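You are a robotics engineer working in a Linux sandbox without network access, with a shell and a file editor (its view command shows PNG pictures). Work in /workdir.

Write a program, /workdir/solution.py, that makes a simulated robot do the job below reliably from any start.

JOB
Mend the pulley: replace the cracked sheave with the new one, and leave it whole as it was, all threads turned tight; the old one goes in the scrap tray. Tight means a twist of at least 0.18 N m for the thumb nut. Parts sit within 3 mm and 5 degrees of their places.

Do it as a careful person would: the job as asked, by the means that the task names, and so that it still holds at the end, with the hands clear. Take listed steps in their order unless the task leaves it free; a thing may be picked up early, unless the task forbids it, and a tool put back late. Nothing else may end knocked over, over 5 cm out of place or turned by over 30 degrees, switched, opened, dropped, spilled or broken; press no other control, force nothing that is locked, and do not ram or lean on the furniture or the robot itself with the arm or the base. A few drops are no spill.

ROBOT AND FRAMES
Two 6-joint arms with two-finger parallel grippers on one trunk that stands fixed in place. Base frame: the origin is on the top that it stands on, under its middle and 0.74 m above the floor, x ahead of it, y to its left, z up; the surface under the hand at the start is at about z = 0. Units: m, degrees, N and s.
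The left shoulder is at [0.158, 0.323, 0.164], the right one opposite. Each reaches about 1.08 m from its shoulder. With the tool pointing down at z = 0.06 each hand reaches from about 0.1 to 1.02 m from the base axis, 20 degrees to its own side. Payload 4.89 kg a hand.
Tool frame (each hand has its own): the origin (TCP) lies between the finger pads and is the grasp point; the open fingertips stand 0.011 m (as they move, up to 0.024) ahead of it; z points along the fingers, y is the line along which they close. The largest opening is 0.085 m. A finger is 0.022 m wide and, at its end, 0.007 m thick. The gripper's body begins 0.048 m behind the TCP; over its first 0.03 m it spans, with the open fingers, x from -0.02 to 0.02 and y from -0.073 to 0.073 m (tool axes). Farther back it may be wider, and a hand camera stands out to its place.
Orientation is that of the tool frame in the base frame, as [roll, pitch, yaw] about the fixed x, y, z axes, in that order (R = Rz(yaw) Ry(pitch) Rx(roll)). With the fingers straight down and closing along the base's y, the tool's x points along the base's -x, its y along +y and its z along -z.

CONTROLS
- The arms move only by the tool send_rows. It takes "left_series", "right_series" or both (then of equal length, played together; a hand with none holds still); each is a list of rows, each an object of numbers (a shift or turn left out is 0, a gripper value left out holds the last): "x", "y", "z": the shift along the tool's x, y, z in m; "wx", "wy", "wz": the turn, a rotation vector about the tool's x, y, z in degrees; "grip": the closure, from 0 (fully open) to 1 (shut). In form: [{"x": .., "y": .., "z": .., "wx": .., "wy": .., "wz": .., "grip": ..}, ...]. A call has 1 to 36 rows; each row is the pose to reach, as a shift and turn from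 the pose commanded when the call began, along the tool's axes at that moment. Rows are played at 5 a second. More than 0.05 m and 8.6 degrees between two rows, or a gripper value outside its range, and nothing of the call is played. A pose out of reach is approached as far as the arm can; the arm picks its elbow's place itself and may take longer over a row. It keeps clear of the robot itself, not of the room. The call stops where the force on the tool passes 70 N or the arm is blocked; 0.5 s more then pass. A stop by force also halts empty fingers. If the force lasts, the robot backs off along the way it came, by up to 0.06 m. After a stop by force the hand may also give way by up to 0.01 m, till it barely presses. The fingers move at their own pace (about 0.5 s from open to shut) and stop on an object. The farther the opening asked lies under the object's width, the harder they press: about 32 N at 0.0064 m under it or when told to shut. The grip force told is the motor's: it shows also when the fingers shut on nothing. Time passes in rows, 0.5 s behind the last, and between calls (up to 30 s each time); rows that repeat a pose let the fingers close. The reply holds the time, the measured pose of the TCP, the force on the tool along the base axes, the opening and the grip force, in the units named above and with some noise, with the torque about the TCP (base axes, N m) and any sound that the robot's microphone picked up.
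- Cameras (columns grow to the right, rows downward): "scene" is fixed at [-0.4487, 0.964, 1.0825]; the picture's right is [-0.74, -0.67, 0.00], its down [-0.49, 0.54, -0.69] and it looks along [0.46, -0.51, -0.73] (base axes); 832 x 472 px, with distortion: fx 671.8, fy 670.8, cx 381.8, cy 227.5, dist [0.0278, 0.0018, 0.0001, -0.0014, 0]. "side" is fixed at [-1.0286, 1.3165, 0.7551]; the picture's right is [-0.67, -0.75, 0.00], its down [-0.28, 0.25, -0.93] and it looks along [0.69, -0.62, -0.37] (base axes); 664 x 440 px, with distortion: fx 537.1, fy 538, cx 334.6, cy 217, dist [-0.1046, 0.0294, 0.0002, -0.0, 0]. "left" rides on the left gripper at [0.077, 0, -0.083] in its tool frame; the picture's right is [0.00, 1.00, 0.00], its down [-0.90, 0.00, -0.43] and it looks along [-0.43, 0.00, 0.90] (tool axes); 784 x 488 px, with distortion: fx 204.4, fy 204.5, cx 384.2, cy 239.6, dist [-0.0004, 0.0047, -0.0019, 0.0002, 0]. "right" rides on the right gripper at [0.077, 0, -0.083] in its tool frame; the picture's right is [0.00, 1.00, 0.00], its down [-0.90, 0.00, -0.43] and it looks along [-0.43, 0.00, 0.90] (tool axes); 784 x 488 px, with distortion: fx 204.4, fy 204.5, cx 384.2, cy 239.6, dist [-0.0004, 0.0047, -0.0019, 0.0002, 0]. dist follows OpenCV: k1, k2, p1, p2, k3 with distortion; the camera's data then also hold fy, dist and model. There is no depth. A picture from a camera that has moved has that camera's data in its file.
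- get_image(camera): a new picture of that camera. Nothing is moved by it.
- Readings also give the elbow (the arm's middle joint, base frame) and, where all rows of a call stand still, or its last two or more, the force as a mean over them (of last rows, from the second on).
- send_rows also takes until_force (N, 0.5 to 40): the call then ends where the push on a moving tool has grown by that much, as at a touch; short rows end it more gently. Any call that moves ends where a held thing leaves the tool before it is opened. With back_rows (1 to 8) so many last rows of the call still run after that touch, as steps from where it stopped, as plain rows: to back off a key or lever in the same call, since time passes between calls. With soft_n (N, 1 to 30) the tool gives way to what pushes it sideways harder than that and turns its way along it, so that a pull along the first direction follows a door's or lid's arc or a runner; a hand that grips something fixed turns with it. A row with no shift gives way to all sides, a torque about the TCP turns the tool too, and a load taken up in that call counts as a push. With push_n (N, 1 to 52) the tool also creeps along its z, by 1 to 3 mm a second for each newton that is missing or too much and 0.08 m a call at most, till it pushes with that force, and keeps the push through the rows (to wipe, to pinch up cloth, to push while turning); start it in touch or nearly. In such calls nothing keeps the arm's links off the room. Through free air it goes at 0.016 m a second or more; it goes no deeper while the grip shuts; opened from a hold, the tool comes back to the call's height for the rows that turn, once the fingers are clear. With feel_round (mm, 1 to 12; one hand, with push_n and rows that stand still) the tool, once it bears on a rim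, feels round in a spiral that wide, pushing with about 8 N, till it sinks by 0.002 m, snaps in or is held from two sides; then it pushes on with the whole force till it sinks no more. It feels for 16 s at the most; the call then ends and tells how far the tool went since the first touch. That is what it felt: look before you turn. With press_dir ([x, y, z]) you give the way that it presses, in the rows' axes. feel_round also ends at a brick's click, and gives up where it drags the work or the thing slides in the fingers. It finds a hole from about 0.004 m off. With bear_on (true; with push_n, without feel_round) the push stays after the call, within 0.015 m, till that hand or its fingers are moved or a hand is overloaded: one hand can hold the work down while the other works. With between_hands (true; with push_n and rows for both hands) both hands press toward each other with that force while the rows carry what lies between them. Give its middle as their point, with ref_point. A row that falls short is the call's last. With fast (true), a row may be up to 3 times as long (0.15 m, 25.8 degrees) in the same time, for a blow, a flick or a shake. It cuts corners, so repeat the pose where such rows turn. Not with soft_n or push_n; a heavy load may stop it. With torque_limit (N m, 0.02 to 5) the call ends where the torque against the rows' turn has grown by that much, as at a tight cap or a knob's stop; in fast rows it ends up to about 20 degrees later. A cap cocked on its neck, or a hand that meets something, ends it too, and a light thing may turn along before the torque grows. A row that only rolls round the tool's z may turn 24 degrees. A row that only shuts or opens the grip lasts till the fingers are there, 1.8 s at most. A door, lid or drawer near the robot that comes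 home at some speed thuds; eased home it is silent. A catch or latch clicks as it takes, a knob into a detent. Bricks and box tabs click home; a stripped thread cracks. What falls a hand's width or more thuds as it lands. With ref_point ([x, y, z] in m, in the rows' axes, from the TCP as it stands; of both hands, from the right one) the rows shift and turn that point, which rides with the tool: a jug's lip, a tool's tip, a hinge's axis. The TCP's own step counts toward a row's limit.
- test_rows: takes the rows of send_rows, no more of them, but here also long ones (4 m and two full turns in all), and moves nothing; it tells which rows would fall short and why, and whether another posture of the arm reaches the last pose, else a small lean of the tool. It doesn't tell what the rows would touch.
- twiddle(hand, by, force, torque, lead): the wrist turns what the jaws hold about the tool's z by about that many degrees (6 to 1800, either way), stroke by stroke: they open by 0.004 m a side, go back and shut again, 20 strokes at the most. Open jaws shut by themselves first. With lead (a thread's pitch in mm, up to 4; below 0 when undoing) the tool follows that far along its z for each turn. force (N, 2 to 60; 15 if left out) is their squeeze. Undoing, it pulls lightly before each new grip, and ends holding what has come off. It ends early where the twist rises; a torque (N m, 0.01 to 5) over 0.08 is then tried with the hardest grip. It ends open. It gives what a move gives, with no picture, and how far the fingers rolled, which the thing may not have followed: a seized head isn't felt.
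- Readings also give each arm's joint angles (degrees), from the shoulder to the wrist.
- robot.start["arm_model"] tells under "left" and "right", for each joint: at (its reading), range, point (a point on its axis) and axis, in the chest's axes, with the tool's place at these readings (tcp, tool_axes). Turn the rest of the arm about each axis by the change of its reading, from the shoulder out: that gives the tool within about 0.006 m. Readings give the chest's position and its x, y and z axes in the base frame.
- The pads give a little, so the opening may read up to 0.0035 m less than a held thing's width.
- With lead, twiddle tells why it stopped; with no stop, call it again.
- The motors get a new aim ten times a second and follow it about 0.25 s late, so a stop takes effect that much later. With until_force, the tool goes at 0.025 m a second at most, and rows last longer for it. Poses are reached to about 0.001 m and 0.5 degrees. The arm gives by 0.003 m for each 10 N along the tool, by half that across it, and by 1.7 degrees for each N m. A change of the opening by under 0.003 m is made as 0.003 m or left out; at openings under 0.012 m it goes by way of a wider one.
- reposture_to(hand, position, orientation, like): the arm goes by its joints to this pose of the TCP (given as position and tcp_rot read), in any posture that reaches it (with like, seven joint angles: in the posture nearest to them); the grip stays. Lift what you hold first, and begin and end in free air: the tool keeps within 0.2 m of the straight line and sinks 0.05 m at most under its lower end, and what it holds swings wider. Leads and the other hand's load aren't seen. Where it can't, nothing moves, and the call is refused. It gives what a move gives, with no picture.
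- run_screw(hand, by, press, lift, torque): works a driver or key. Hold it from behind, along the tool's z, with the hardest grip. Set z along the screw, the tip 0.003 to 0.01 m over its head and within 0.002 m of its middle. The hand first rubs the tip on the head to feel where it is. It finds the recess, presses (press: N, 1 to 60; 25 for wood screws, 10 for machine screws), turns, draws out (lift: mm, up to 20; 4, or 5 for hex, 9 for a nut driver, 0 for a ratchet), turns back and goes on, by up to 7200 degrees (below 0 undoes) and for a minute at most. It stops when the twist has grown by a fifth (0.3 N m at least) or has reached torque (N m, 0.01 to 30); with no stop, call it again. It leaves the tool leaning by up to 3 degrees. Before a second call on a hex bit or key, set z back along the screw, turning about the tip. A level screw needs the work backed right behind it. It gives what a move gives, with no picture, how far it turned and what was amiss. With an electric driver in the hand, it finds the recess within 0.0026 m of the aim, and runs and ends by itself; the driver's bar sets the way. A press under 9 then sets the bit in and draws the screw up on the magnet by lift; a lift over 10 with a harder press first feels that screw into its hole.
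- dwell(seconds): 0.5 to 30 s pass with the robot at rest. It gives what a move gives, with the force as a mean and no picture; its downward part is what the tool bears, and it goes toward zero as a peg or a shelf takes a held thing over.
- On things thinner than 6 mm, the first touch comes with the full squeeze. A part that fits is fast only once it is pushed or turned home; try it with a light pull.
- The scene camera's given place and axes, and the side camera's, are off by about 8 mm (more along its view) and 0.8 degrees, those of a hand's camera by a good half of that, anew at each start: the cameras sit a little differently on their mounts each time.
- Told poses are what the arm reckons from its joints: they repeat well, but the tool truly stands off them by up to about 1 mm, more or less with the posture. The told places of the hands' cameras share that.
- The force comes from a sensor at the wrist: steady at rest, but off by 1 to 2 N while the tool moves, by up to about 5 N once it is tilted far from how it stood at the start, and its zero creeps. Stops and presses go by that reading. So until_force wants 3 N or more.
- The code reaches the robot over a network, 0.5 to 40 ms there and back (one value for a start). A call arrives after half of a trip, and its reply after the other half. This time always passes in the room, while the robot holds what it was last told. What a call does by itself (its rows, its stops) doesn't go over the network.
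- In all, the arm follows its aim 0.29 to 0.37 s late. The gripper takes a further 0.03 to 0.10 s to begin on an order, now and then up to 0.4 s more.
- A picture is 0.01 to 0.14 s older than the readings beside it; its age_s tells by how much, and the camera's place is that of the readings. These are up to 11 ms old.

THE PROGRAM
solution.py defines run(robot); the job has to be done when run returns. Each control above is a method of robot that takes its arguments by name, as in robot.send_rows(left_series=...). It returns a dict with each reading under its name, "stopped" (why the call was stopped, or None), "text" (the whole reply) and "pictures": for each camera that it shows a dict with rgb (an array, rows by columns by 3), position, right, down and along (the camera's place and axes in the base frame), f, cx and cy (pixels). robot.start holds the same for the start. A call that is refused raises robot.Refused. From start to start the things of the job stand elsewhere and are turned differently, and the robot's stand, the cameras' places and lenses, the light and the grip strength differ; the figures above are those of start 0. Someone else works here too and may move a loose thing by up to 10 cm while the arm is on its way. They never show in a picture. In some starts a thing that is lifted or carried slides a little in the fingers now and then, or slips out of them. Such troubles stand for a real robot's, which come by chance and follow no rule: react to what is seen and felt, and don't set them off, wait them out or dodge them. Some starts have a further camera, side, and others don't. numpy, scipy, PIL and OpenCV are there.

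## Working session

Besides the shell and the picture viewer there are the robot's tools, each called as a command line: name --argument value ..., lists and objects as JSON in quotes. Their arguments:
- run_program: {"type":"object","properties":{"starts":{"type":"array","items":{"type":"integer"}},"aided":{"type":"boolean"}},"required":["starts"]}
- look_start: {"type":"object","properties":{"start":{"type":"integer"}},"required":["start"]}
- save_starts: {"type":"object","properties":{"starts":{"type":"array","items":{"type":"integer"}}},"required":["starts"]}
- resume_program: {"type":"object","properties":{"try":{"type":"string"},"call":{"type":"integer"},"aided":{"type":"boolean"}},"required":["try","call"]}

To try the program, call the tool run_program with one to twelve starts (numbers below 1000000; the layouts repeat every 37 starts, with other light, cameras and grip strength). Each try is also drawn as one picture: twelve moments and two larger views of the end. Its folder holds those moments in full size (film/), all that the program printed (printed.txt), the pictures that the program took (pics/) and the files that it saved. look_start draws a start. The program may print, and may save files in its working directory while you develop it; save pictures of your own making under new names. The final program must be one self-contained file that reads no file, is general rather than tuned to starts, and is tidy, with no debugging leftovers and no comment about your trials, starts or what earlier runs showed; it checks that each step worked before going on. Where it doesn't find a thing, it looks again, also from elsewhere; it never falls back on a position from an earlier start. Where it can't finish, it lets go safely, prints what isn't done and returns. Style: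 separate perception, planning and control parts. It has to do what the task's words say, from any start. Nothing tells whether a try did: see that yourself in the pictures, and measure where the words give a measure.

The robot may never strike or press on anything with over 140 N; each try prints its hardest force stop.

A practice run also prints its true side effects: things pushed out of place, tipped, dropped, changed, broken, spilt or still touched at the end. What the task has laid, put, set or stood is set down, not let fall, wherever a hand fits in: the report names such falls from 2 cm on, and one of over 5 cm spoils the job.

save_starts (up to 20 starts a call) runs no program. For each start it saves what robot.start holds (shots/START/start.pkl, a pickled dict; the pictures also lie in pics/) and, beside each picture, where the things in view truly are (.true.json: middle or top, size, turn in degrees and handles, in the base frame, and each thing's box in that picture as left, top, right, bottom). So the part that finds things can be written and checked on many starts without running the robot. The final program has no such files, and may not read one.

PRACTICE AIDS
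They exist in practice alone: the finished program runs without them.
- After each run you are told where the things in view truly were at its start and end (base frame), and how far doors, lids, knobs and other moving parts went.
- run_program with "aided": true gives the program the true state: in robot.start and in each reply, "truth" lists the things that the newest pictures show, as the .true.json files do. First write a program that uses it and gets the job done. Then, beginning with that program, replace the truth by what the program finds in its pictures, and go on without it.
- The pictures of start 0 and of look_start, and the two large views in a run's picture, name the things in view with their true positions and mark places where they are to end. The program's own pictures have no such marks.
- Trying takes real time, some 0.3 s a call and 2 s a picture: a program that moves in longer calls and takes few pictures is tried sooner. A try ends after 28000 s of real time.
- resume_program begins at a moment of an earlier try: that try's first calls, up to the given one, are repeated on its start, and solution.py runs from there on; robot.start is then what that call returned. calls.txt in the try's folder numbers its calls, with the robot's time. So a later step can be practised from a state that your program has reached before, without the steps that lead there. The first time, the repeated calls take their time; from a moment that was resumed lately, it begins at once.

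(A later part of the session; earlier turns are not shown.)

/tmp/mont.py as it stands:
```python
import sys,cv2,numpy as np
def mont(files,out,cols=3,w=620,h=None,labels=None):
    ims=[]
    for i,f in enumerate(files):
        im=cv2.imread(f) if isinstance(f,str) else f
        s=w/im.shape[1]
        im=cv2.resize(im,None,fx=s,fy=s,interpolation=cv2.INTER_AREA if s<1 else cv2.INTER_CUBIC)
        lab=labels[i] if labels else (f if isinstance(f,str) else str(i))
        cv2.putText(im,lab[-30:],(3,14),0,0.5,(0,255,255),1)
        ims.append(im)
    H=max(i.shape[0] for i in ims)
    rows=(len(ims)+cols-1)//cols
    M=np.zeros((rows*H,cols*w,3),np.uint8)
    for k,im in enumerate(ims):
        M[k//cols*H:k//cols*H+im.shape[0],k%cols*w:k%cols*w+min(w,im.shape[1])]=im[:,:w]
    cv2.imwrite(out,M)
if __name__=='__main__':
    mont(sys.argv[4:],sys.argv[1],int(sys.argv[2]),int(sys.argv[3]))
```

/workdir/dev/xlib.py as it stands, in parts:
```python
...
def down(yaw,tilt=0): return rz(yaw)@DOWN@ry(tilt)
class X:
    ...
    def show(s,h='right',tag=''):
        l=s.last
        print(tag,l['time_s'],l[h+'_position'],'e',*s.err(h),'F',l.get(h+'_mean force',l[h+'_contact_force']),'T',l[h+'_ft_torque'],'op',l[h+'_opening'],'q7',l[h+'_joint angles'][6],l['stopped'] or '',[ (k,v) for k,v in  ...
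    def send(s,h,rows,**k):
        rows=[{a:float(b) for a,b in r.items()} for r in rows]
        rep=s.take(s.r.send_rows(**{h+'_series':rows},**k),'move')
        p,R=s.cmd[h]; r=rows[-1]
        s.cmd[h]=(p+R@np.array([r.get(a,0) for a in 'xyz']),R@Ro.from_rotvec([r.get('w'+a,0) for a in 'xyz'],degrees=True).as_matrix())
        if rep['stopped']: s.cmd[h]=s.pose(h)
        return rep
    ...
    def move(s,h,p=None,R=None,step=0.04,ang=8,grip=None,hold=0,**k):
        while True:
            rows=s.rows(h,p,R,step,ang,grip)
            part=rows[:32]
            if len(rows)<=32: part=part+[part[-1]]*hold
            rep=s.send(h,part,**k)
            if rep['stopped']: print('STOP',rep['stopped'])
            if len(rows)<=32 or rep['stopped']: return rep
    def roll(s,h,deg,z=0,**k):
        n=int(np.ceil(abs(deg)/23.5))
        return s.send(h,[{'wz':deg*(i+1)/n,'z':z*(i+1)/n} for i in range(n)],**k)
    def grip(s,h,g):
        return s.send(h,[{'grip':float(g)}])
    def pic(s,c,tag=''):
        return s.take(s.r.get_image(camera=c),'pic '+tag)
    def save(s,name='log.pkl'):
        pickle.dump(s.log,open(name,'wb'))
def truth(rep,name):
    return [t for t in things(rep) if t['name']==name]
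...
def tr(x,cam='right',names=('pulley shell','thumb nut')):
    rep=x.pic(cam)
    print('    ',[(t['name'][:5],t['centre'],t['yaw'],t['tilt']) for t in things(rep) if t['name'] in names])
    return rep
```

```bash
cd /workdir/runs/; ls; cd $(ls -d *_start4/ | tail -1); pwd; cut -c1-220 printed.txt
```

```text
003_start4
004_start4
005_start4
006_start10
006_start11
006_start4
/workdir/runs/006_start4
 7.6 [0.3099, 0.1035, 0.1202] e [-0.1 -0.5  0.2] [-0.  -0.1  0. ] F [0.12, 0.45, -0.31] T [-0.03, 0.0, 0.0] op 0.0387 q7 51.1  
 9.4 [0.3099, 0.1036, 0.1201] e [-0.1 -0.4  0.1] [-0.1  0.1 -0.1] F [-0.1, 0.0, 0.1] T [0.0, -0.02, 0.0] op 0.0387 q7 160.2  
 10.7 [0.3098, 0.1037, 0.0868] e [-0.2 -0.3 -0.2] [-0.1  0.  -0. ] F [-0.6, 0.1, 0.6] T [-0.01, -0.08, -0.01] op 0.0387 q7 160.1  
grip 11.8 [0.3095, 0.1035, 0.0868] e [-0.5 -0.5 -0.2] [-0.1  0.  -0. ] F [-0.98, -0.51, 0.79] T [0.04, -0.05, 0.02] op 0.0256 q7 160.1  
turn 0 15.4 [0.3099, 0.1033, 0.0877] e [-0.1 -0.7 -0.2] [0.  0.  0.1] F [0.3, -3.5, 0.5] T [0.05, -0.01, -0.01] op 0.0256 q7 -160.1  
     [('pulle', [0.32, 0.169, 0.037], -99.0, 0), ('thumb', [0.324, 0.194, 0.066], -99.0, 0), ('thumb', [0.31, 0.103, 0.067], -138.0, 0)]
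back 20.1 [0.3098, 0.1035, 0.0875] e [-0.2 -0.5 -0.4] [ 0.   0.1 -0. ] F [-0.1, 0.0, 0.1] T [0.0, -0.01, 0.01] op 0.0352 q7 160.0  
grip 21.2 [0.3101, 0.1034, 0.0876] e [ 0.1 -0.6 -0.3] [ 0.   0.1 -0.1] F [0.57, -0.59, 0.42] T [-0.01, 0.02, -0.02] op 0.026 q7 160.0  
turn 1 24.7 [0.3101, 0.1032, 0.0886] e [ 0.1 -0.8 -0.2] [ 0.1 -0.  -0.1] F [-0.2, -0.5, 0.4] T [0.17, -0.01, -0.03] op 0.026 q7 -159.9  
back 29.4 [0.3097, 0.1036, 0.0882] e [-0.3 -0.4 -0.6] [-0.1  0.1 -0.1] F [-0.2, 0.0, -0.3] T [0.02, -0.03, 0.0] op 0.0356 q7 160.1  
grip 30.5 [0.3099, 0.1033, 0.0885] e [-0.1 -0.7 -0.3] [-0.   0.2 -0.1] F [0.24, -0.48, 0.44] T [0.02, -0.04, -0.02] op 0.0256 q7 160.1  
turn 2 34.1 [0.3101, 0.1035, 0.0892] e [ 0.1 -0.5 -0.5] [ 0.2  0.  -0.1] F [-0.2, -0.3, 0.2] T [0.01, -0.07, -0.03] op 0.0256 q7 -159.9  
     [('pulle', [0.32, 0.169, 0.037], -99.0, 0), ('thumb', [0.323, 0.194, 0.066], -99.0, 0), ('thumb', [0.31, 0.103, 0.069], 142.0, 0)]
back 38.8 [0.31, 0.1033, 0.089] e [ 0.  -0.7 -0.7] [-0.   0.2  0.3] F [-0.4, 0.0, 0.1] T [0.01, -0.06, 0.0] op 0.0356 q7 159.7  
grip 39.9 [0.31, 0.1033, 0.0891] e [ 0.  -0.7 -0.6] [-0.   0.2  0.2] F [-0.22, -0.08, 0.25] T [-0.02, -0.03, 0.01] op 0.0256 q7 159.7  
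turn 3 43.5 [0.3103, 0.1033, 0.0902] e [ 0.3 -0.7 -0.4] [ 0.1  0.1 -0.2] F [-0.3, 0.1, 0.2] T [-0.08, -0.07, -0.04] op 0.0256 q7 -159.9  
back 48.1 [0.31, 0.1038, 0.0901] e [ 0.  -0.2 -0.5] [-0.   0.2  0.1] F [-0.2, -0.1, -0.3] T [0.04, -0.02, 0.0] op 0.0352 q7 159.9  
grip 49.2 [0.3102, 0.1036, 0.0901] e [ 0.2 -0.4 -0.5] [-0.   0.2 -0. ] F [0.25, -0.56, 0.24] T [0.06, -0.04, -0.01] op 0.026 q7 159.9  
turn 4 52.8 [0.3099, 0.1037, 0.091] e [-0.1 -0.3 -0.5] [ 0.3  0.1 -0.1] F [0.0, -1.0, 0.2] T [0.11, -0.02, -0.04] op 0.026 q7 -159.9  
     [('pulle', [0.319, 0.169, 0.037], -98.0, 0), ('thumb', [0.323, 0.194, 0.066], -98.0, 0), ('thumb', [0.309, 0.103, 0.071], 62.0, 0)]
back 57.5 [0.3098, 0.1038, 0.0914] e [-0.2 -0.2 -0.1] [-0.1  0.1 -0.2] F [-0.4, 0.3, 0.0] T [-0.04, -0.06, -0.01] op 0.0356 q7 160.2  
grip 58.6 [0.3098, 0.1037, 0.0915] e [-0.2 -0.3  0. ] [-0.1  0.1  0.2] F [-0.26, -0.08, 0.16] T [0.01, -0.05, -0.04] op 0.0256 q7 159.8  
turn 5 62.1 [0.3102, 0.1035, 0.0924] e [ 0.2 -0.5  0.1] [ 0.1  0.1 -0.2] F [-0.1, -0.2, 0.3] T [0.02, -0.03, -0.03] op 0.0256 q7 -159.9  
pull 63.7 [0.3102, 0.1035, 0.0929] e [ 0.2 -0.5 -1.4] [-0.2  0.1 -0.1] F [-0.28, 0.1, -3.65] T [-0.17, -0.07, -0.01] op 0.0256 q7 -159.8  
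     [('pulle', [0.319, 0.169, 0.037], -98.0, 0), ('thumb', [0.323, 0.194, 0.067], -98.0, 0), ('thumb', [0.31, 0.103, 0.073], 21.0, 0)]
back 69.3 [0.31, 0.1041, 0.092] e [ 0.   0.1 -0.3] [ 0.  0. -0.] F [-0.2, -0.2, 0.1] T [0.03, -0.02, -0.01] op 0.0352 q7 160.1  
grip 70.5 [0.31, 0.104, 0.0921] e [ 0.   0.  -0.2] [ 0.   0.  -0.1] F [-0.54, -0.2, 0.27] T [0.02, -0.02, -0.01] op 0.0256 q7 160.1  
turn 6 74.0 [0.3104, 0.1041, 0.0926] e [ 0.4  0.1 -0.6] [ 0.1 -0.1  0. ] F [-0.1, 1.1, 0.0] T [0.0, -0.06, 0.01] op 0.0256 q7 -159.9  
pull 75.5 [0.3102, 0.1042, 0.0949] e [ 0.2  0.2 -0.3] [ 0.1 -0.1  0. ] F [-0.36, 0.16, -0.72] T [0.01, -0.03, 0.0] op 0.0256 q7 -159.9  
     [('pulle', [0.319, 0.17, 0.037], -98.0, 0), ('thumb', [0.322, 0.195, 0.066], -98.0, 0), ('thumb', [0.309, 0.103, 0.075], -18.0, 0)]
back 81.2 [0.3102, 0.1042, 0.0929] e [ 0.2  0.2 -0.3] [-0.1 -0.1  0.1] F [-0.5, 0.1, -0.2] T [-0.01, -0.07, 0.0] op 0.0352 q7 160.0  
grip 82.3 [0.3101, 0.1042, 0.0929] e [ 0.1  0.2 -0.3] [-0.1 -0.1  0. ] F [-0.86, 0.32, 0.0] T [-0.02, -0.09, 0.0] op 0.026 q7 160.1  
turn 7 85.8 [0.3097, 0.1041, 0.0937] e [-0.3  0.1 -0.4] [0.  0.1 0.1] F [-0.3, -0.4, -0.1] T [0.05, -0.05, -0.01] op 0.026 q7 -160.1  
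pull 87.3 [0.3098, 0.104, 0.0956] e [-0.2  0.  -0.5] [0.  0.1 0.1] F [-0.22, -0.03, -0.79] T [0.03, -0.02, 0.0] op 0.026 q7 -160.1  
     [('pulle', [0.319, 0.17, 0.037], -98.0, 0), ('thumb', [0.322, 0.195, 0.066], -98.0, 0), ('thumb', [0.31, 0.104, 0.075], -56.0, 0)]
back 93.0 [0.3098, 0.104, 0.0939] e [-0.2  0.  -0.2] [ 0.   0.  -0.2] F [-0.4, 0.0, 0.0] T [0.01, -0.04, 0.0] op 0.0356 q7 160.2  
grip 94.1 [0.3098, 0.104, 0.0936] e [-0.2  0.  -0.5] [0.  0.  0.1] F [-0.39, -0.01, -0.09] T [0.03, -0.01, 0.0] op 0.0256 q7 160.0  
turn 8 97.7 [0.3098, 0.1038, 0.0945] e [-0.2 -0.2 -0.5] [-0.1 -0.1 -0.1] F [-0.3, 0.6, -0.5] T [-0.06, -0.02, 0.01] op 0.0256 q7 -159.7  
pull 99.2 [0.3097, 0.1039, 0.0968] e [-0.3 -0.1 -0.2] [-0.1 -0.1 -0.1] F [-0.54, 0.06, -0.78] T [-0.01, -0.08, -0.02] op 0.0256 q7 -159.7  
     [('pulle', [0.319, 0.17, 0.037], -98.0, 0), ('thumb', [0.322, 0.195, 0.066], -98.0, 0), ('thumb', [0.31, 0.104, 0.075], -96.0, 0)]
back 104.8 [0.3098, 0.1039, 0.0946] e [-0.2 -0.1 -0.4] [-0.   0.2 -0. ] F [-0.4, 0.2, -0.1] T [0.0, -0.06, 0.01] op 0.0356 q7 160.1  
grip 106.0 [0.3098, 0.1039, 0.0947] e [-0.2 -0.1 -0.3] [-0.   0.2 -0.1] F [-0.62, 0.25, 0.33] T [-0.01, -0.08, 0.0] op 0.0252 q7 160.1  
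turn 9 109.5 [0.3097, 0.1041, 0.0957] e [-0.3  0.1 -0.2] [-0.1  0.  -0.1] F [-0.7, 0.1, 0.1] T [-0.02, -0.11, 0.0] op 0.0252 q7 -159.8  
pull 111.0 [0.3096, 0.1041, 0.0973] e [-0.4  0.1 -0.6] [-0.1  0.  -0.1] F [-0.62, 0.11, -0.4] T [-0.02, -0.08, -0.01] op 0.0252 q7 -159.8  
     [('pulle', [0.319, 0.17, 0.037], -98.0, 0), ('thumb', [0.322, 0.195, 0.066], -98.0, 0), ('thumb', [0.309, 0.104, 0.075], -136.0, 0)]
back 116.7 [0.3095, 0.1038, 0.0956] e [-0.5 -0.2 -0.3] [-0.1 -0.2  0.2] F [-0.8, -0.2, -0.5] T [0.02, -0.11, -0.01] op 0.0364 q7 160.0  
grip 117.8 [0.3096, 0.1038, 0.0956] e [-0.4 -0.2 -0.3] [-0.2 -0.2  0.1] F [-0.49, 0.13, -0.07] T [-0.06, -0.05, 0.0] op 0.026 q7 160.0  
turn 10 121.3 [0.3099, 0.1043, 0.0963] e [-0.1  0.3 -0.5] [-0.1  0.  -0.1] F [-0.4, -0.1, -0.2] T [0.01, -0.06, 0.01] op 0.026 q7 -159.8  
pull 122.8 [0.31, 0.1037, 0.0984] e [ 0.  -0.3 -0.4] [-0.1  0.1 -0.1] F [-0.62, 0.22, -0.62] T [0.03, -0.06, -0.01] op 0.026 q7 -159.8  
     [('pulle', [0.319, 0.17, 0.037], -98.0, 0), ('thumb', [0.322, 0.195, 0.066], -98.0, 0), ('thumb', [0.31, 0.104, 0.075], -176.0, 0)]
back 128.5 [0.3102, 0.1037, 0.0967] e [ 0.2 -0.3 -0.1] [-0.2 -0.  -0.2] F [-0.6, 0.0, -0.2] T [0.01, -0.09, 0.0] op 0.0356 q7 160.3  
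grip 129.6 [0.3102, 0.1037, 0.0967] e [ 0.2 -0.3 -0.1] [-0.2 -0.   0.3] F [-0.97, -0.03, -0.01] T [0.03, -0.11, 0.0] op 0.0256 q7 159.8  
turn 11 133.2 [0.3101, 0.1038, 0.0976] e [ 0.1 -0.2 -0.1] [-0.1 -0.1 -0.1] F [-0.1, 0.1, -0.4] T [-0.01, -0.02, 0.01] op 0.0256 q7 -159.8  
pull 134.7 [0.3099, 0.1038, 0.0994] e [-0.1 -0.2 -0.3] [-0.1 -0.1 -0.1] F [-0.45, 0.09, -0.72] T [0.01, -0.09, 0.01] op 0.0256 q7 -159.8  
     [('pulle', [0.319, 0.17, 0.037], -98.0, 0), ('thumb', [0.322, 0.195, 0.066], -98.0, 0), ('thumb', [0.31, 0.104, 0.075], 144.0, 0)]
back 140.3 [0.3103, 0.1039, 0.0974] e [ 0.3 -0.1 -0.3] [-0.1 -0.1  0. ] F [-0.5, -0.1, 0.0] T [0.02, -0.07, 0.01] op 0.0356 q7 160.1  
grip 141.5 [0.3104, 0.1039, 0.0974] e [ 0.4 -0.1 -0.3] [-0.1 -0.1  0. ] F [-0.46, -0.16, 0.36] T [0.02, -0.1, 0.0] op 0.0252 q7 160.1  
turn 12 145.0 [0.3102, 0.1038, 0.0983] e [ 0.2 -0.2 -0.3] [-0.1  0.  -0.1] F [-0.5, -0.1, 0.1] T [0.01, -0.08, 0.02] op 0.0252 q7 -159.8  
pull 146.5 [0.3101, 0.1036, 0.1007] e [ 0.1 -0.4  0.1] [-0.1  0.  -0.1] F [-0.52, 0.03, -0.53] T [0.06, -0.12, 0.0] op 0.0252 q7 -159.8  
     [('pulle', [0.319, 0.17, 0.037], -98.0, 0), ('thumb', [0.322, 0.195, 0.066], -98.0, 0), ('thumb', [0.31, 0.103, 0.076], 104.0, 0)]
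back 152.3 [0.31, 0.1038, 0.0984] e [ 0.  -0.2 -0.2] [-0.  -0.1 -0.1] F [-0.8, 0.1, 0.1] T [-0.01, -0.12, 0.0] op 0.036 q7 160.1  
grip 153.4 [0.3101, 0.1038, 0.0984] e [ 0.1 -0.2 -0.2] [-0.  -0.1 -0.1] F [-0.53, -0.08, 0.31] T [0.06, -0.06, 0.01] op 0.026 q7 160.2  
turn 13 156.9 [0.3098, 0.1037, 0.0993] e [-0.2 -0.3 -0.2] [-0.2 -0.1  0. ] F [-0.6, 0.3, 0.0] T [-0.05, -0.09, -0.02] op 0.026 q7 -159.9  
pull 158.5 [0.3099, 0.1037, 0.1013] e [-0.1 -0.3 -0.2] [-0.2 -0.1  0.1] F [-0.53, 0.1, -0.37] T [-0.05, -0.05, -0.01] op 0.026 q7 -160.0  
     [('pulle', [0.319, 0.17, 0.037], -98.0, 0), ('thumb', [0.322, 0.195, 0.066], -98.0, 0), ('thumb', [0.31, 0.103, 0.075], 64.0, 0)]
back 164.1 [0.3097, 0.1035, 0.0994] e [-0.3 -0.5 -0.1] [-0.2  0.2  0.1] F [-0.8, -0.1, 0.5] T [0.02, -0.12, -0.01] op 0.0356 q7 159.9  
 165.6 [0.3098, 0.1036, 0.1193] e [-0.2 -0.4 -0.2] [-0.2  0.2  0.2] F [-0.6, -0.12, -0.13] T [-0.01, -0.09, 0.01] op 0.0356 q7 159.8  
     [('pulle', [0.319, 0.17, 0.037], -98.0, 0), ('thumb', [0.322, 0.195, 0.066], -98.0, 0), ('thumb', [0.31, 0.103, 0.072], 65.0, 0)]
```

```bash
cd /workdir/dev && cat > e5.py <<'E'
import sys,io,contextlib
def tip(w):
    y=37.5-(85-w*1000)/2
    return 0.0105+(np.sqrt(57.1**2-y*y)-43.0)/1000
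def G(w): return 1-w/0.085
def V(*a): return np.array(a,float)
def run(robot):
    with open('detail.txt','w') as f, contextlib.redirect_stdout(f):
        x=X(robot)
        try: body(robot,x)
        finally: x.save()
def body(robot,x):
    H='right'
    c=np.array(truth(robot.start,'outer cheek')[0]['centre'])[:2]; yaw=truth(robot.start,'outer cheek')[0]['yaw']
    n=sorted([np.array(t['centre'][:2]) for t in truth(robot.start,'thumb nut')],key=lambda v:v[1])
    c=(n[0]+n[1])/2
    new=[t for t in truth(robot.start,'sheave') if t['centre'][2]<0.01][0]['centre']
    Y=yaw+180
    ALL=('pulley shell','thumb nut','sheave','cracked sheave','middle plate','outer cheek')
    def go(xy,z,yw=None,**k): return x.move(H,[xy[0],xy[1],z],None if yw is None else down(yw),**k)
    def up(z,**k): return go(x.cmd[H][0],z,**k)
    def look(tag): 
        x.send(H,[{}]); print('look',tag,len(x.log)); return tr(x,names=ALL)
    def views(tag):
        go(c,0.13,Y,grip=0); look(tag+' along')
        go(c+0.04*V(np.cos(np.radians(Y-90)),np.sin(np.radians(Y-90))),0.115,Y-90); look(tag+' across')
        go(c,0.13,Y)
    x.move('left',[0.25,0.7,0.35])
    go(c,0.30,0); look('top')
    views('whole')
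    spots=[V(0.2,-0.02),V(0.24,-0.02)]
    for p,s in zip(n,spots):
        go(p,0.12,0,grip=0.55)
        x.roll(H,160-x.last['right_joint angles'][6])
        up(0.0865,step=0.012)
        for k in range(7):
            x.grip(H,1); x.roll(H,-320,z=-0.00089)
            if k<6: x.grip(H,0.58); x.roll(H,320,fast=True)
        x.send(H,[{'z':-0.002}]*4); x.show(tag='pull')
        up(0.115,step=0.01); x.roll(H,160); look('nut held')
        go(s,0.115,0); up(0.04); up(0.0285,step=0.003,until_force=4); x.show(tag='nut down'); x.grip(H,0.5); up(0.07); look('nut parked'); up(0.13)
    views('no nuts')
    def pick(xy,zb,w,yw,tag):
        go(xy,max(zb+0.06,0.11),yw,grip=G(w+0.018)); up(zb+0.0015+tip(w),step=0.015,hold=1); look(tag+' before'); x.grip(H,1); x.show(tag=tag); 
        up(0.075+0.006+tip(w),step=0.008,hold=2); x.show(tag=tag+' lifted'); look(tag+' held')
    def park(xy,zb,w,yw,tag):
        go(xy,0.105,yw); up(zb+0.01+tip(w)); up(zb-0.001+tip(w),step=0.0015,until_force=4); x.show(tag=tag+' down'); x.grip(H,G(w+0.018)); up(0.09,grip=0); look(tag+' parked'); up(0.13)
    P={'cheek':V(0.19,0.10),'sheave':V(0.37,0.0),'middle':V(0.45,-0.15)}
    pick(c,0.051,0.056,Y,'cheek'); park(P['cheek'],0,0.056,90,'cheek'); views('no cheek')
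    pick(c,0.036,0.052,Y,'upper'); park(P['sheave'],0,0.052,90,'upper'); views('no upper')
    pick(c,0.027,0.056,Y,'middle'); park(P['middle'],0,0.056,90,'middle'); views('no middle')
    pick(c,0.012,0.052,Y,'old'); park(V(0.317,-0.14),0.004,0.052,90,'old'); views('bare')
    go(c,0.30,0); look('top'); x.pic('scene'); x.pic('side')
E
cat xlib.py e5.py > ../solution.py
```

```text
(no output)
```

run_program --starts '[4,10,11]' --aided true

```text
start 4: the program ran to its end; ended at 312 s after 199 calls; force stops 0; side effects: ab scrap was pushed out of place; ab scrap is still touched; picture: runs/007_start4/film.png
truly, at the start (base frame, m): pulley shell middle [0.319, 0.17, 0.037], turned -98.0 degrees; sheave middle [0.225, 0.416, 0.007], turned -162.0 degrees; middle plate middle [0.316, 0.15, 0.039], turned -98.0 degrees; sheave middle [0.316, 0.15, 0.043], turned -98.0 degrees; outer cheek middle [0.316, 0.15, 0.055], turned -98.0 degrees; thumb nut middle [0.323, 0.195, 0.066], turned -98.0 degrees; thumb nut middle [0.31, 0.104, 0.066], turned -98.0 degrees; cracked sheave middle [0.316, 0.15, 0.019], turned -98.0 degrees; scrap top [0.317, -0.14, 0.004], turned -90.0 degrees; leaflet middle [0.577, 0.201, 0.133], turned -90.0 degrees; scrap tray middle [0.317, -0.14, 0.015], turned -90.0 degrees
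truly, at the end (base frame, m): pulley shell middle [0.313, 0.121, 0.037], turned -94.0 degrees; sheave middle [0.225, 0.416, 0.007], turned -162.0 degrees; middle plate middle [0.45, -0.151, 0.012], turned -90.0 degrees; sheave middle [0.37, -0.001, 0.01], turned -90.0 degrees; outer cheek middle [0.19, 0.099, 0.006], turned -90.0 degrees; thumb nut middle [0.24, -0.021, 0.01], turned 134.0 degrees; thumb nut middle [0.2, -0.021, 0.007], turned 134.0 degrees; cracked sheave middle [0.312, 0.1, 0.019], turned -89.0 degrees; scrap top [0.318, 0.149, 0.277], turned -180.0 degrees; scrap tray middle [0.318, 0.149, 0.288], turned -180.0 degrees; leaflet middle [0.577, 0.201, 0.133], turned -90.0 degrees

start 10: the program ran to its end; ended at 308 s after 199 calls; force stops 0; side effects: ab scrap was pushed out of place; ab scrap is still touched; picture: runs/007_start10/film.png
truly, at the start (base frame, m): pulley shell middle [0.293, 0.138, 0.037], turned -74.0 degrees; sheave middle [0.337, 0.423, 0.007], turned 122.0 degrees; middle plate middle [0.299, 0.118, 0.039], turned -74.0 degrees; sheave middle [0.299, 0.118, 0.043], turned -74.0 degrees; outer cheek middle [0.299, 0.118, 0.055], turned -74.0 degrees; thumb nut middle [0.286, 0.162, 0.066], turned -74.0 degrees; thumb nut middle [0.312, 0.074, 0.066], turned -74.0 degrees; cracked sheave middle [0.299, 0.118, 0.019], turned -74.0 degrees; scrap top [0.317, -0.14, 0.004], turned -90.0 degrees; leaflet middle [0.57, 0.08, 0.133], turned -93.0 degrees; scrap tray middle [0.317, -0.14, 0.015], turned -90.0 degrees
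truly, at the end (base frame, m): pulley shell middle [0.294, 0.137, 0.037], turned -73.0 degrees; sheave middle [0.337, 0.423, 0.007], turned 122.0 degrees; middle plate middle [0.449, -0.15, 0.012], turned -89.0 degrees; sheave middle [0.37, -0.001, 0.01], turned -88.0 degrees; outer cheek middle [0.19, 0.1, 0.006], turned -90.0 degrees; thumb nut middle [0.241, -0.02, 0.01], turned 153.0 degrees; thumb nut middle [0.2, -0.021, 0.007], turned 160.0 degrees; cracked sheave middle [0.299, 0.116, 0.287], turned -179.0 degrees; scrap top [0.3, 0.116, 0.28], turned -180.0 degrees; scrap tray middle [0.3, 0.116, 0.291], turned -180.0 degrees; leaflet middle [0.578, 0.081, 0.133], turned -91.0 degrees

start 11: the program ran to its end; ended at 291 s after 199 calls; force stops 0; side effects: ab scrap was pushed out of place; ab scrap is still touched; picture: runs/007_start11/film.png
truly, at the start (base frame, m): pulley shell middle [0.345, 0.132, 0.037], turned -107.0 degrees; sheave middle [0.314, 0.42, 0.007], turned -74.0 degrees; middle plate middle [0.339, 0.112, 0.039], turned -107.0 degrees; sheave middle [0.339, 0.112, 0.043], turned -107.0 degrees; outer cheek middle [0.339, 0.112, 0.055], turned -107.0 degrees; thumb nut middle [0.352, 0.156, 0.066], turned -107.0 degrees; thumb nut middle [0.326, 0.068, 0.066], turned -107.0 degrees; cracked sheave middle [0.339, 0.112, 0.019], turned -107.0 degrees; scrap top [0.317, -0.14, 0.004], turned -90.0 degrees; leaflet middle [0.552, 0.255, 0.133], turned -84.0 degrees; scrap tray middle [0.317, -0.14, 0.015], turned -90.0 degrees
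truly, at the end (base frame, m): pulley shell middle [0.344, 0.131, 0.037], turned -106.0 degrees; sheave middle [0.314, 0.42, 0.007], turned -74.0 degrees; middle plate middle [0.451, -0.15, 0.012], turned -89.0 degrees; sheave middle [0.37, -0.001, 0.01], turned -89.0 degrees; outer cheek middle [0.189, 0.1, 0.006], turned -90.0 degrees; thumb nut middle [0.24, -0.02, 0.01], turned 123.0 degrees; thumb nut middle [0.2, -0.02, 0.007], turned 128.0 degrees; cracked sheave middle [0.339, 0.111, 0.283], turned -179.0 degrees; scrap top [0.339, 0.112, 0.276], turned -180.0 degrees; scrap tray middle [0.339, 0.112, 0.287], turned -180.0 degrees; leaflet middle [0.552, 0.255, 0.133], turned -84.0 degrees
```

```bash
cd /workdir/runs/; cd $(ls -d *_start4/ | tail -1); pwd; grep -v '^  ' detail.txt | cut -c1-200 ; ls pics/*.png | tr '\n' ' '
```

```text
/workdir/runs/007_start4
look top 3
look whole along 6
look whole across 9
pull 85.8 [0.3103, 0.1036, 0.0946] e [ 0.3 -0.4 -0.1] [-0.1  0.  -0.1] F [-0.62, 0.01, -0.83] T [0.0, -0.1, 0.01] op 0.0256 q7 -160.1  
look nut held 44
nut down 95.1 [0.2003, -0.0206, 0.0283] e [ 0.3 -0.6 -0.2] [ 0.  -0.1  0. ] F [-0.2, 0.0, 0.0] T [0.0, -0.03, 0.0] op 0.0252 q7 52.2  
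look nut parked 51
pull 167.0 [0.3232, 0.1949, 0.0943] e [ 0.2 -0.1 -0.4] [-0.1  0.2  0.1] F [-0.49, -0.15, -0.65] T [-0.01, -0.09, 0.0] op 0.0256 q7 -160.1  
look nut held 86
STOP stopped in row 4 (right hand): the force on the tool changed by as much as was asked; the commanded pose now lies on the row's line, as far along as the tool got
nut down 176.6 [0.2403, -0.0203, 0.0296] e [0. 0. 0.] [0. 0. 0.] F [-1.0, 0.1, 0.9] T [0.01, -0.15, 0.01] op 0.0252 q7 47.8 stopped in row 4 (right hand): the force on the tool changed by as much as w
look nut parked 93
look no nuts along 97
look no nuts across 100
look cheek before 105
cheek 198.1 [0.3163, 0.1495, 0.0733] e [-0.2  0.   1. ] [0.3 0.1 0.1] F [-0.15, 0.1, 0.84] T [0.03, -0.09, 0.01] op 0.056 q7 -28.8  
cheek lifted 200.0 [0.3164, 0.1495, 0.1016] e [-0.1  0.   0.8] [0.3 0.1 0.1] F [-0.34, -0.05, -0.4] T [-0.01, -0.05, 0.0] op 0.056 q7 -28.8  
look cheek held 109
STOP stopped in row 7 (right hand): the force on the tool changed by as much as was asked; the commanded pose now lies on the row's line, as far along as the tool got
cheek down 205.5 [0.1901, 0.0999, 0.0255] e [0. 0. 0.] [0. 0. 0.] F [-0.4, 0.6, 0.7] T [-0.11, -0.09, 0.03] op 0.056 q7 -28.5 stopped in row 7 (right hand): the force on the tool changed by as much as
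look cheek parked 116
look no cheek along 120
look no cheek across 123
look upper before 128
upper 225.8 [0.3167, 0.1498, 0.0581] e [0.2 0.3 0. ] [ 0.   0.  -0.1] F [-0.5, 0.1, 0.69] T [-0.04, -0.04, 0.01] op 0.052 q7 -28.6  
upper lifted 228.1 [0.3165, 0.1496, 0.1011] e [ 0.   0.1 -0.5] [ 0.   0.  -0.1] F [-0.49, -0.12, -0.4] T [0.04, -0.11, 0.0] op 0.052 q7 -28.6  
look upper held 132
STOP stopped in row 6 (right hand): the force on the tool changed by as much as was asked; the commanded pose now lies on the row's line, as far along as the tool got
upper down 233.5 [0.3698, -0.0, 0.0255] e [0. 0. 0.] [0. 0. 0.] F [-0.1, -0.4, 1.3] T [0.07, -0.05, 0.01] op 0.052 q7 -51.2 stopped in row 6 (right hand): the force on the tool changed by as much as w
look upper parked 139
look no upper along 143
look no upper across 146
look middle before 151
middle 254.0 [0.3163, 0.1495, 0.0489] e [-0.2  0.   0.6] [ 0.1 -0.   0. ] F [-0.34, -0.14, 0.58] T [0.0, -0.04, 0.02] op 0.056 q7 -28.7  
middle lifted 256.6 [0.3162, 0.1493, 0.1015] e [-0.3 -0.2  0.7] [ 0.1 -0.   0. ] F [-0.46, -0.37, -0.72] T [0.04, -0.07, 0.02] op 0.056 q7 -28.7  
look middle held 155
STOP stopped in row 5 (right hand): the force on the tool changed by as much as was asked; the commanded pose now lies on the row's line, as far along as the tool got
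middle down 262.8 [0.4498, -0.1502, 0.0256] e [0. 0. 0.] [0. 0. 0.] F [-0.1, 0.0, 0.8] T [-0.02, -0.01, 0.03] op 0.056 q7 -71.7 stopped in row 5 (right hand): the force on the tool changed by as much 
look middle parked 162
look no middle along 166
look no middle across 169
look old before 174
old 284.4 [0.3161, 0.1496, 0.0349] e [-0.4  0.1  0.8] [-0.1 -0.1  0.1] F [-0.28, 0.02, 0.78] T [0.01, -0.02, 0.03] op 0.052 q7 -28.7  
STOP stopped in row 8 (right hand): the held thing left the tool; the commanded pose is now the measured one
old lifted 286.4 [0.3159, 0.1493, 0.0893] e [0. 0. 0.] [0. 0. 0.] F [-0.7, -0.2, 0.2] T [0.03, -0.1, 0.01] op 0.0 q7 -28.7 stopped in row 8 (right hand): the held thing left the tool; the commanded po
look old held 178
STOP stopped in row 8 (right hand): the force on the tool changed by as much as was asked; the commanded pose now lies on the row's line, as far along as the tool got
old down 293.1 [0.3166, -0.1401, 0.0278] e [0. 0. 0.] [0. 0. 0.] F [0.1, -0.2, 0.9] T [0.05, 0.0, 0.01] op 0.0 q7 -63.4 stopped in row 8 (right hand): the force on the tool changed by as much as was a
look old parked 185
look bare along 189
look bare across 192
look top 196
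pics/000_left.png pics/000_right.png pics/000_scene.png pics/000_side.png pics/005_right.png pics/008_right.png pics/012_right.png pics/058_right.png pics/066_right.png pics/110_right.png pics/118_right.png pics/122_right.png pics/125_right.png pics/131_right.png pics/135_right.png pics/143_right.png pics/147_right.png pics/151_right.png pics/156_right.png pics/161_right.png pics/168_right.png pics/173_right.png pics/176_right.png pics/181_right.png pics/186_right.png pics/193_right.png pics/198_right.png pics/201_right.png pics/206_right.png pics/211_right.png pics/218_right.png pics/223_right.png pics/226_right.png pics/230_right.png pics/231_scene.png pics/232_side.png 
```

```bash
cd /workdir/runs/007_start4; python3 - <<'E'
import cv2,sys
sys.path.insert(0,'/tmp')
from mont import mont
ns=('058','066','122','135','147','151','161','173','176','186','193','198','201','206','211','218')
ims=[cv2.imread(f'pics/{n}_right.png')[110:400,232:552] for n in ns]
mont(ims,'/tmp/v/a.png',4,480,labels=ns)
E
grep -A1 '^look' detail.txt | tail -22 | cut -c1-150
```

```text
     [('pulle', [0.319, 0.169, 0.037], -98.0, 0), ('sheav', [0.225, 0.416, 0.007], -162.0, 0), ('middl', [0.316, 0.149, 0.092], -98.0, 1), ('sheav', [
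--
look middle parked 162
     [('pulle', [0.319, 0.169, 0.037], -98.0, 0), ('sheav', [0.225, 0.416, 0.007], -162.0, 0), ('middl', [0.45, -0.151, 0.012], -90.0, 0), ('sheav', [
look no middle along 166
     [('pulle', [0.319, 0.169, 0.037], -98.0, 0), ('sheav', [0.225, 0.416, 0.007], -162.0, 0), ('middl', [0.45, -0.151, 0.012], -90.0, 0), ('sheav', [
look no middle across 169
     [('pulle', [0.319, 0.169, 0.037], -98.0, 0), ('sheav', [0.225, 0.416, 0.007], -162.0, 0), ('middl', [0.45, -0.151, 0.012], -90.0, 0), ('sheav', [
look old before 174
     [('pulle', [0.319, 0.169, 0.037], -98.0, 0), ('sheav', [0.225, 0.416, 0.007], -162.0, 0), ('middl', [0.45, -0.151, 0.012], -90.0, 0), ('sheav', [
--
look old held 178
     [('pulle', [0.319, 0.169, 0.037], -98.0, 0), ('sheav', [0.225, 0.416, 0.007], -162.0, 0), ('middl', [0.45, -0.151, 0.012], -90.0, 0), ('sheav', [
--
look old parked 185
     [('pulle', [0.313, 0.121, 0.037], -94.0, 0), ('sheav', [0.225, 0.416, 0.007], -162.0, 0), ('middl', [0.45, -0.151, 0.012], -90.0, 0), ('outer', [
look bare along 189
     [('pulle', [0.313, 0.121, 0.037], -94.0, 0), ('sheav', [0.225, 0.416, 0.007], -162.0, 0), ('middl', [0.45, -0.151, 0.012], -90.0, 0), ('sheav', [
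look bare across 192
     [('pulle', [0.313, 0.121, 0.037], -94.0, 0), ('sheav', [0.225, 0.416, 0.007], -162.0, 0), ('middl', [0.45, -0.151, 0.012], -90.0, 0), ('sheav', [
look top 196
     [('pulle', [0.313, 0.121, 0.037], -94.0, 0), ('sheav', [0.225, 0.416, 0.007], -162.0, 0), ('middl', [0.45, -0.151, 0.012], -90.0, 0), ('outer', [
```

View /tmp/v/a.png

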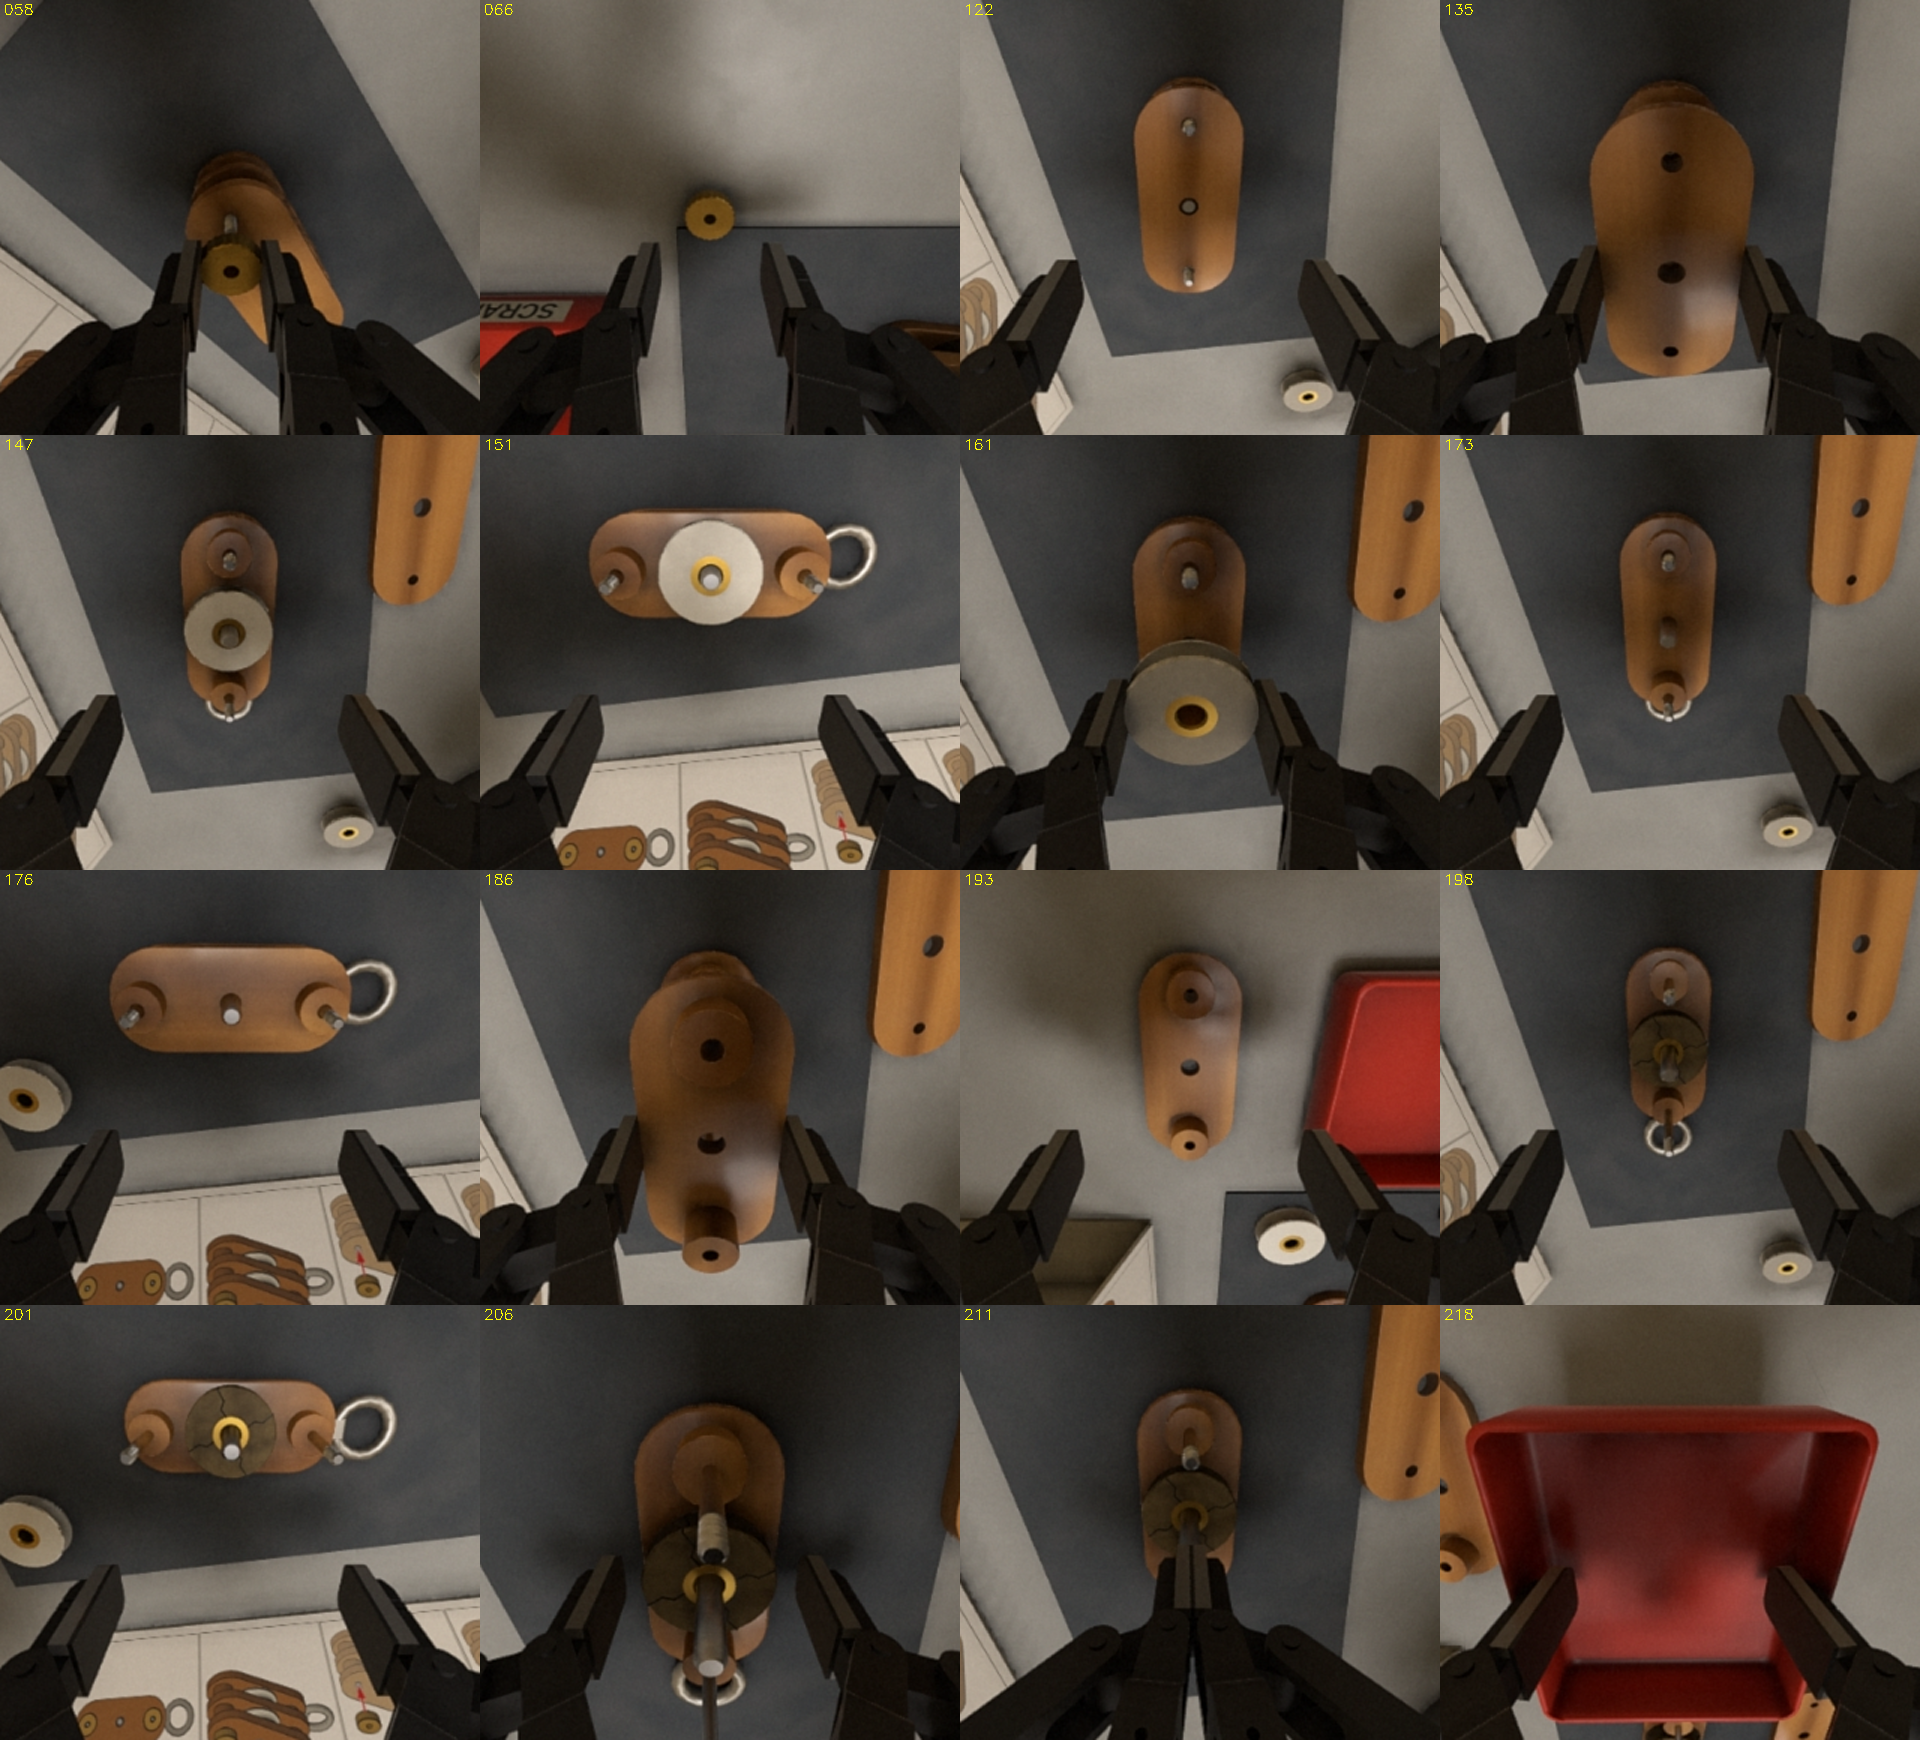

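```bash
cd /workdir; cat > /tmp/pole.py <<'E'
import pickle,numpy as np,cv2,sys
sys.path.insert(0,'/tmp')
from mont import mont
def proj(p,X):
    X=np.atleast_2d(X)-p['position']
    C=np.stack([X@p['right'],X@p['down'],X@p['along']],-1)
    K=np.array([[p['f'],0,p['cx']],[0,p['fy'],p['cy']],[0,0,1]])
    return cv2.projectPoints(C,np.zeros(3),np.zeros(3),K,p['dist'])[0][:,0]
ims=[]
for i,c in((8,'scene'),(16,'scene'),(13,'scene'),(1,'scene'),(0,'side'),(11,'scene')):
    p=pickle.load(open(f'shots/{i}/start.pkl','rb'))['pictures'][c]
    im=cv2.resize(p['rgb'][...,::-1].copy(),None,fx=2,fy=2)
    for z,col in((0,(0,255,0)),(0.1,(0,0,255))):
        for x in np.arange(-0.15,0.101,0.05):
            u=proj(p,[x,0,z])[0]*2; cv2.circle(im,tuple(u.astype(int)),5 if abs(x)<1e-6 else 3,col,-1)
    for z in np.arange(0.2,0.9,0.1):
        for x in(0,-0.1,-0.2):
            u=proj(p,[x,0,z])[0]*2; cv2.circle(im,tuple(u.astype(int)),3,(255,255,0),-1)
    u=(proj(p,[-0.03,0,0.17])[0]*2).astype(int)
    im=cv2.copyMakeBorder(im,400,400,400,400,0)
    ims.append(im[u[1]+400-330:u[1]+400+270,u[0]+400-300:u[0]+400+300])
mont(ims,'/tmp/v/a.png',3,600)
E
python3 /tmp/pole.py
cat > /tmp/fk.py <<'E'
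import pickle,numpy as np
from scipy.spatial.transform import Rotation as Ro
np.set_printoptions(precision=4,suppress=True,linewidth=200)
for st in(4,10):
    s=pickle.load(open(f'/workdir/shots/{st}/start.pkl','rb'))
    log=pickle.load(open(f'/workdir/runs/007_start{st}/log.pkl','rb'))
    m=s['arm_model']['right'];E=[];last=None;C=[]
    for tag,r in log:
        if 'right_position' in r:
            last=r
            p=np.array(m['tcp']);
            for j in range(6,-1,-1):
                if j==2: continue
                R=Ro.from_rotvec(np.array(m['axis'][j])/np.linalg.norm(m['axis'][j])*(r['right_joint angles'][j]-m['at'][j]),degrees=True)
                p=R.apply(p-m['point'][j])+m['point'][j]
            E.append(p+[0,0,0.164]-r['right_position'])
        elif 'right' in r['pictures']:
            p=r['pictures']['right'];R=Ro.from_euler('xyz',last['right_tcp_rot'],degrees=True).as_matrix()
            C.append(np.r_[R.T@(p['position']-last['right_position']),R.T@p['along'],R.T@p['right']])
    E=np.array(E);print(E.mean(0),E.std(0),abs(E).max(0)); C=np.array(C); print(C.mean(0),C.std(0))
E
python3 /tmp/fk.py
```

```text
[ 0.     -0.0001 -0.    ] [0.0004 0.0003 0.0004] [0.0008 0.0007 0.0009]
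[ 0.0763 -0.0003 -0.0825 -0.43    0.0012  0.9028 -0.0002  1.     -0.0013] [0.0002 0.0006 0.0002 0.0011 0.0007 0.0005 0.0006 0.     0.0007]
[ 0.     -0.      0.0001] [0.0003 0.0002 0.0004] [0.0009 0.0006 0.0012]
[ 0.0774  0.0003 -0.0825 -0.4295  0.      0.9031  0.0004  1.      0.0002] [0.0003 0.0006 0.0002 0.0005 0.0009 0.0003 0.0005 0.     0.0009]
```

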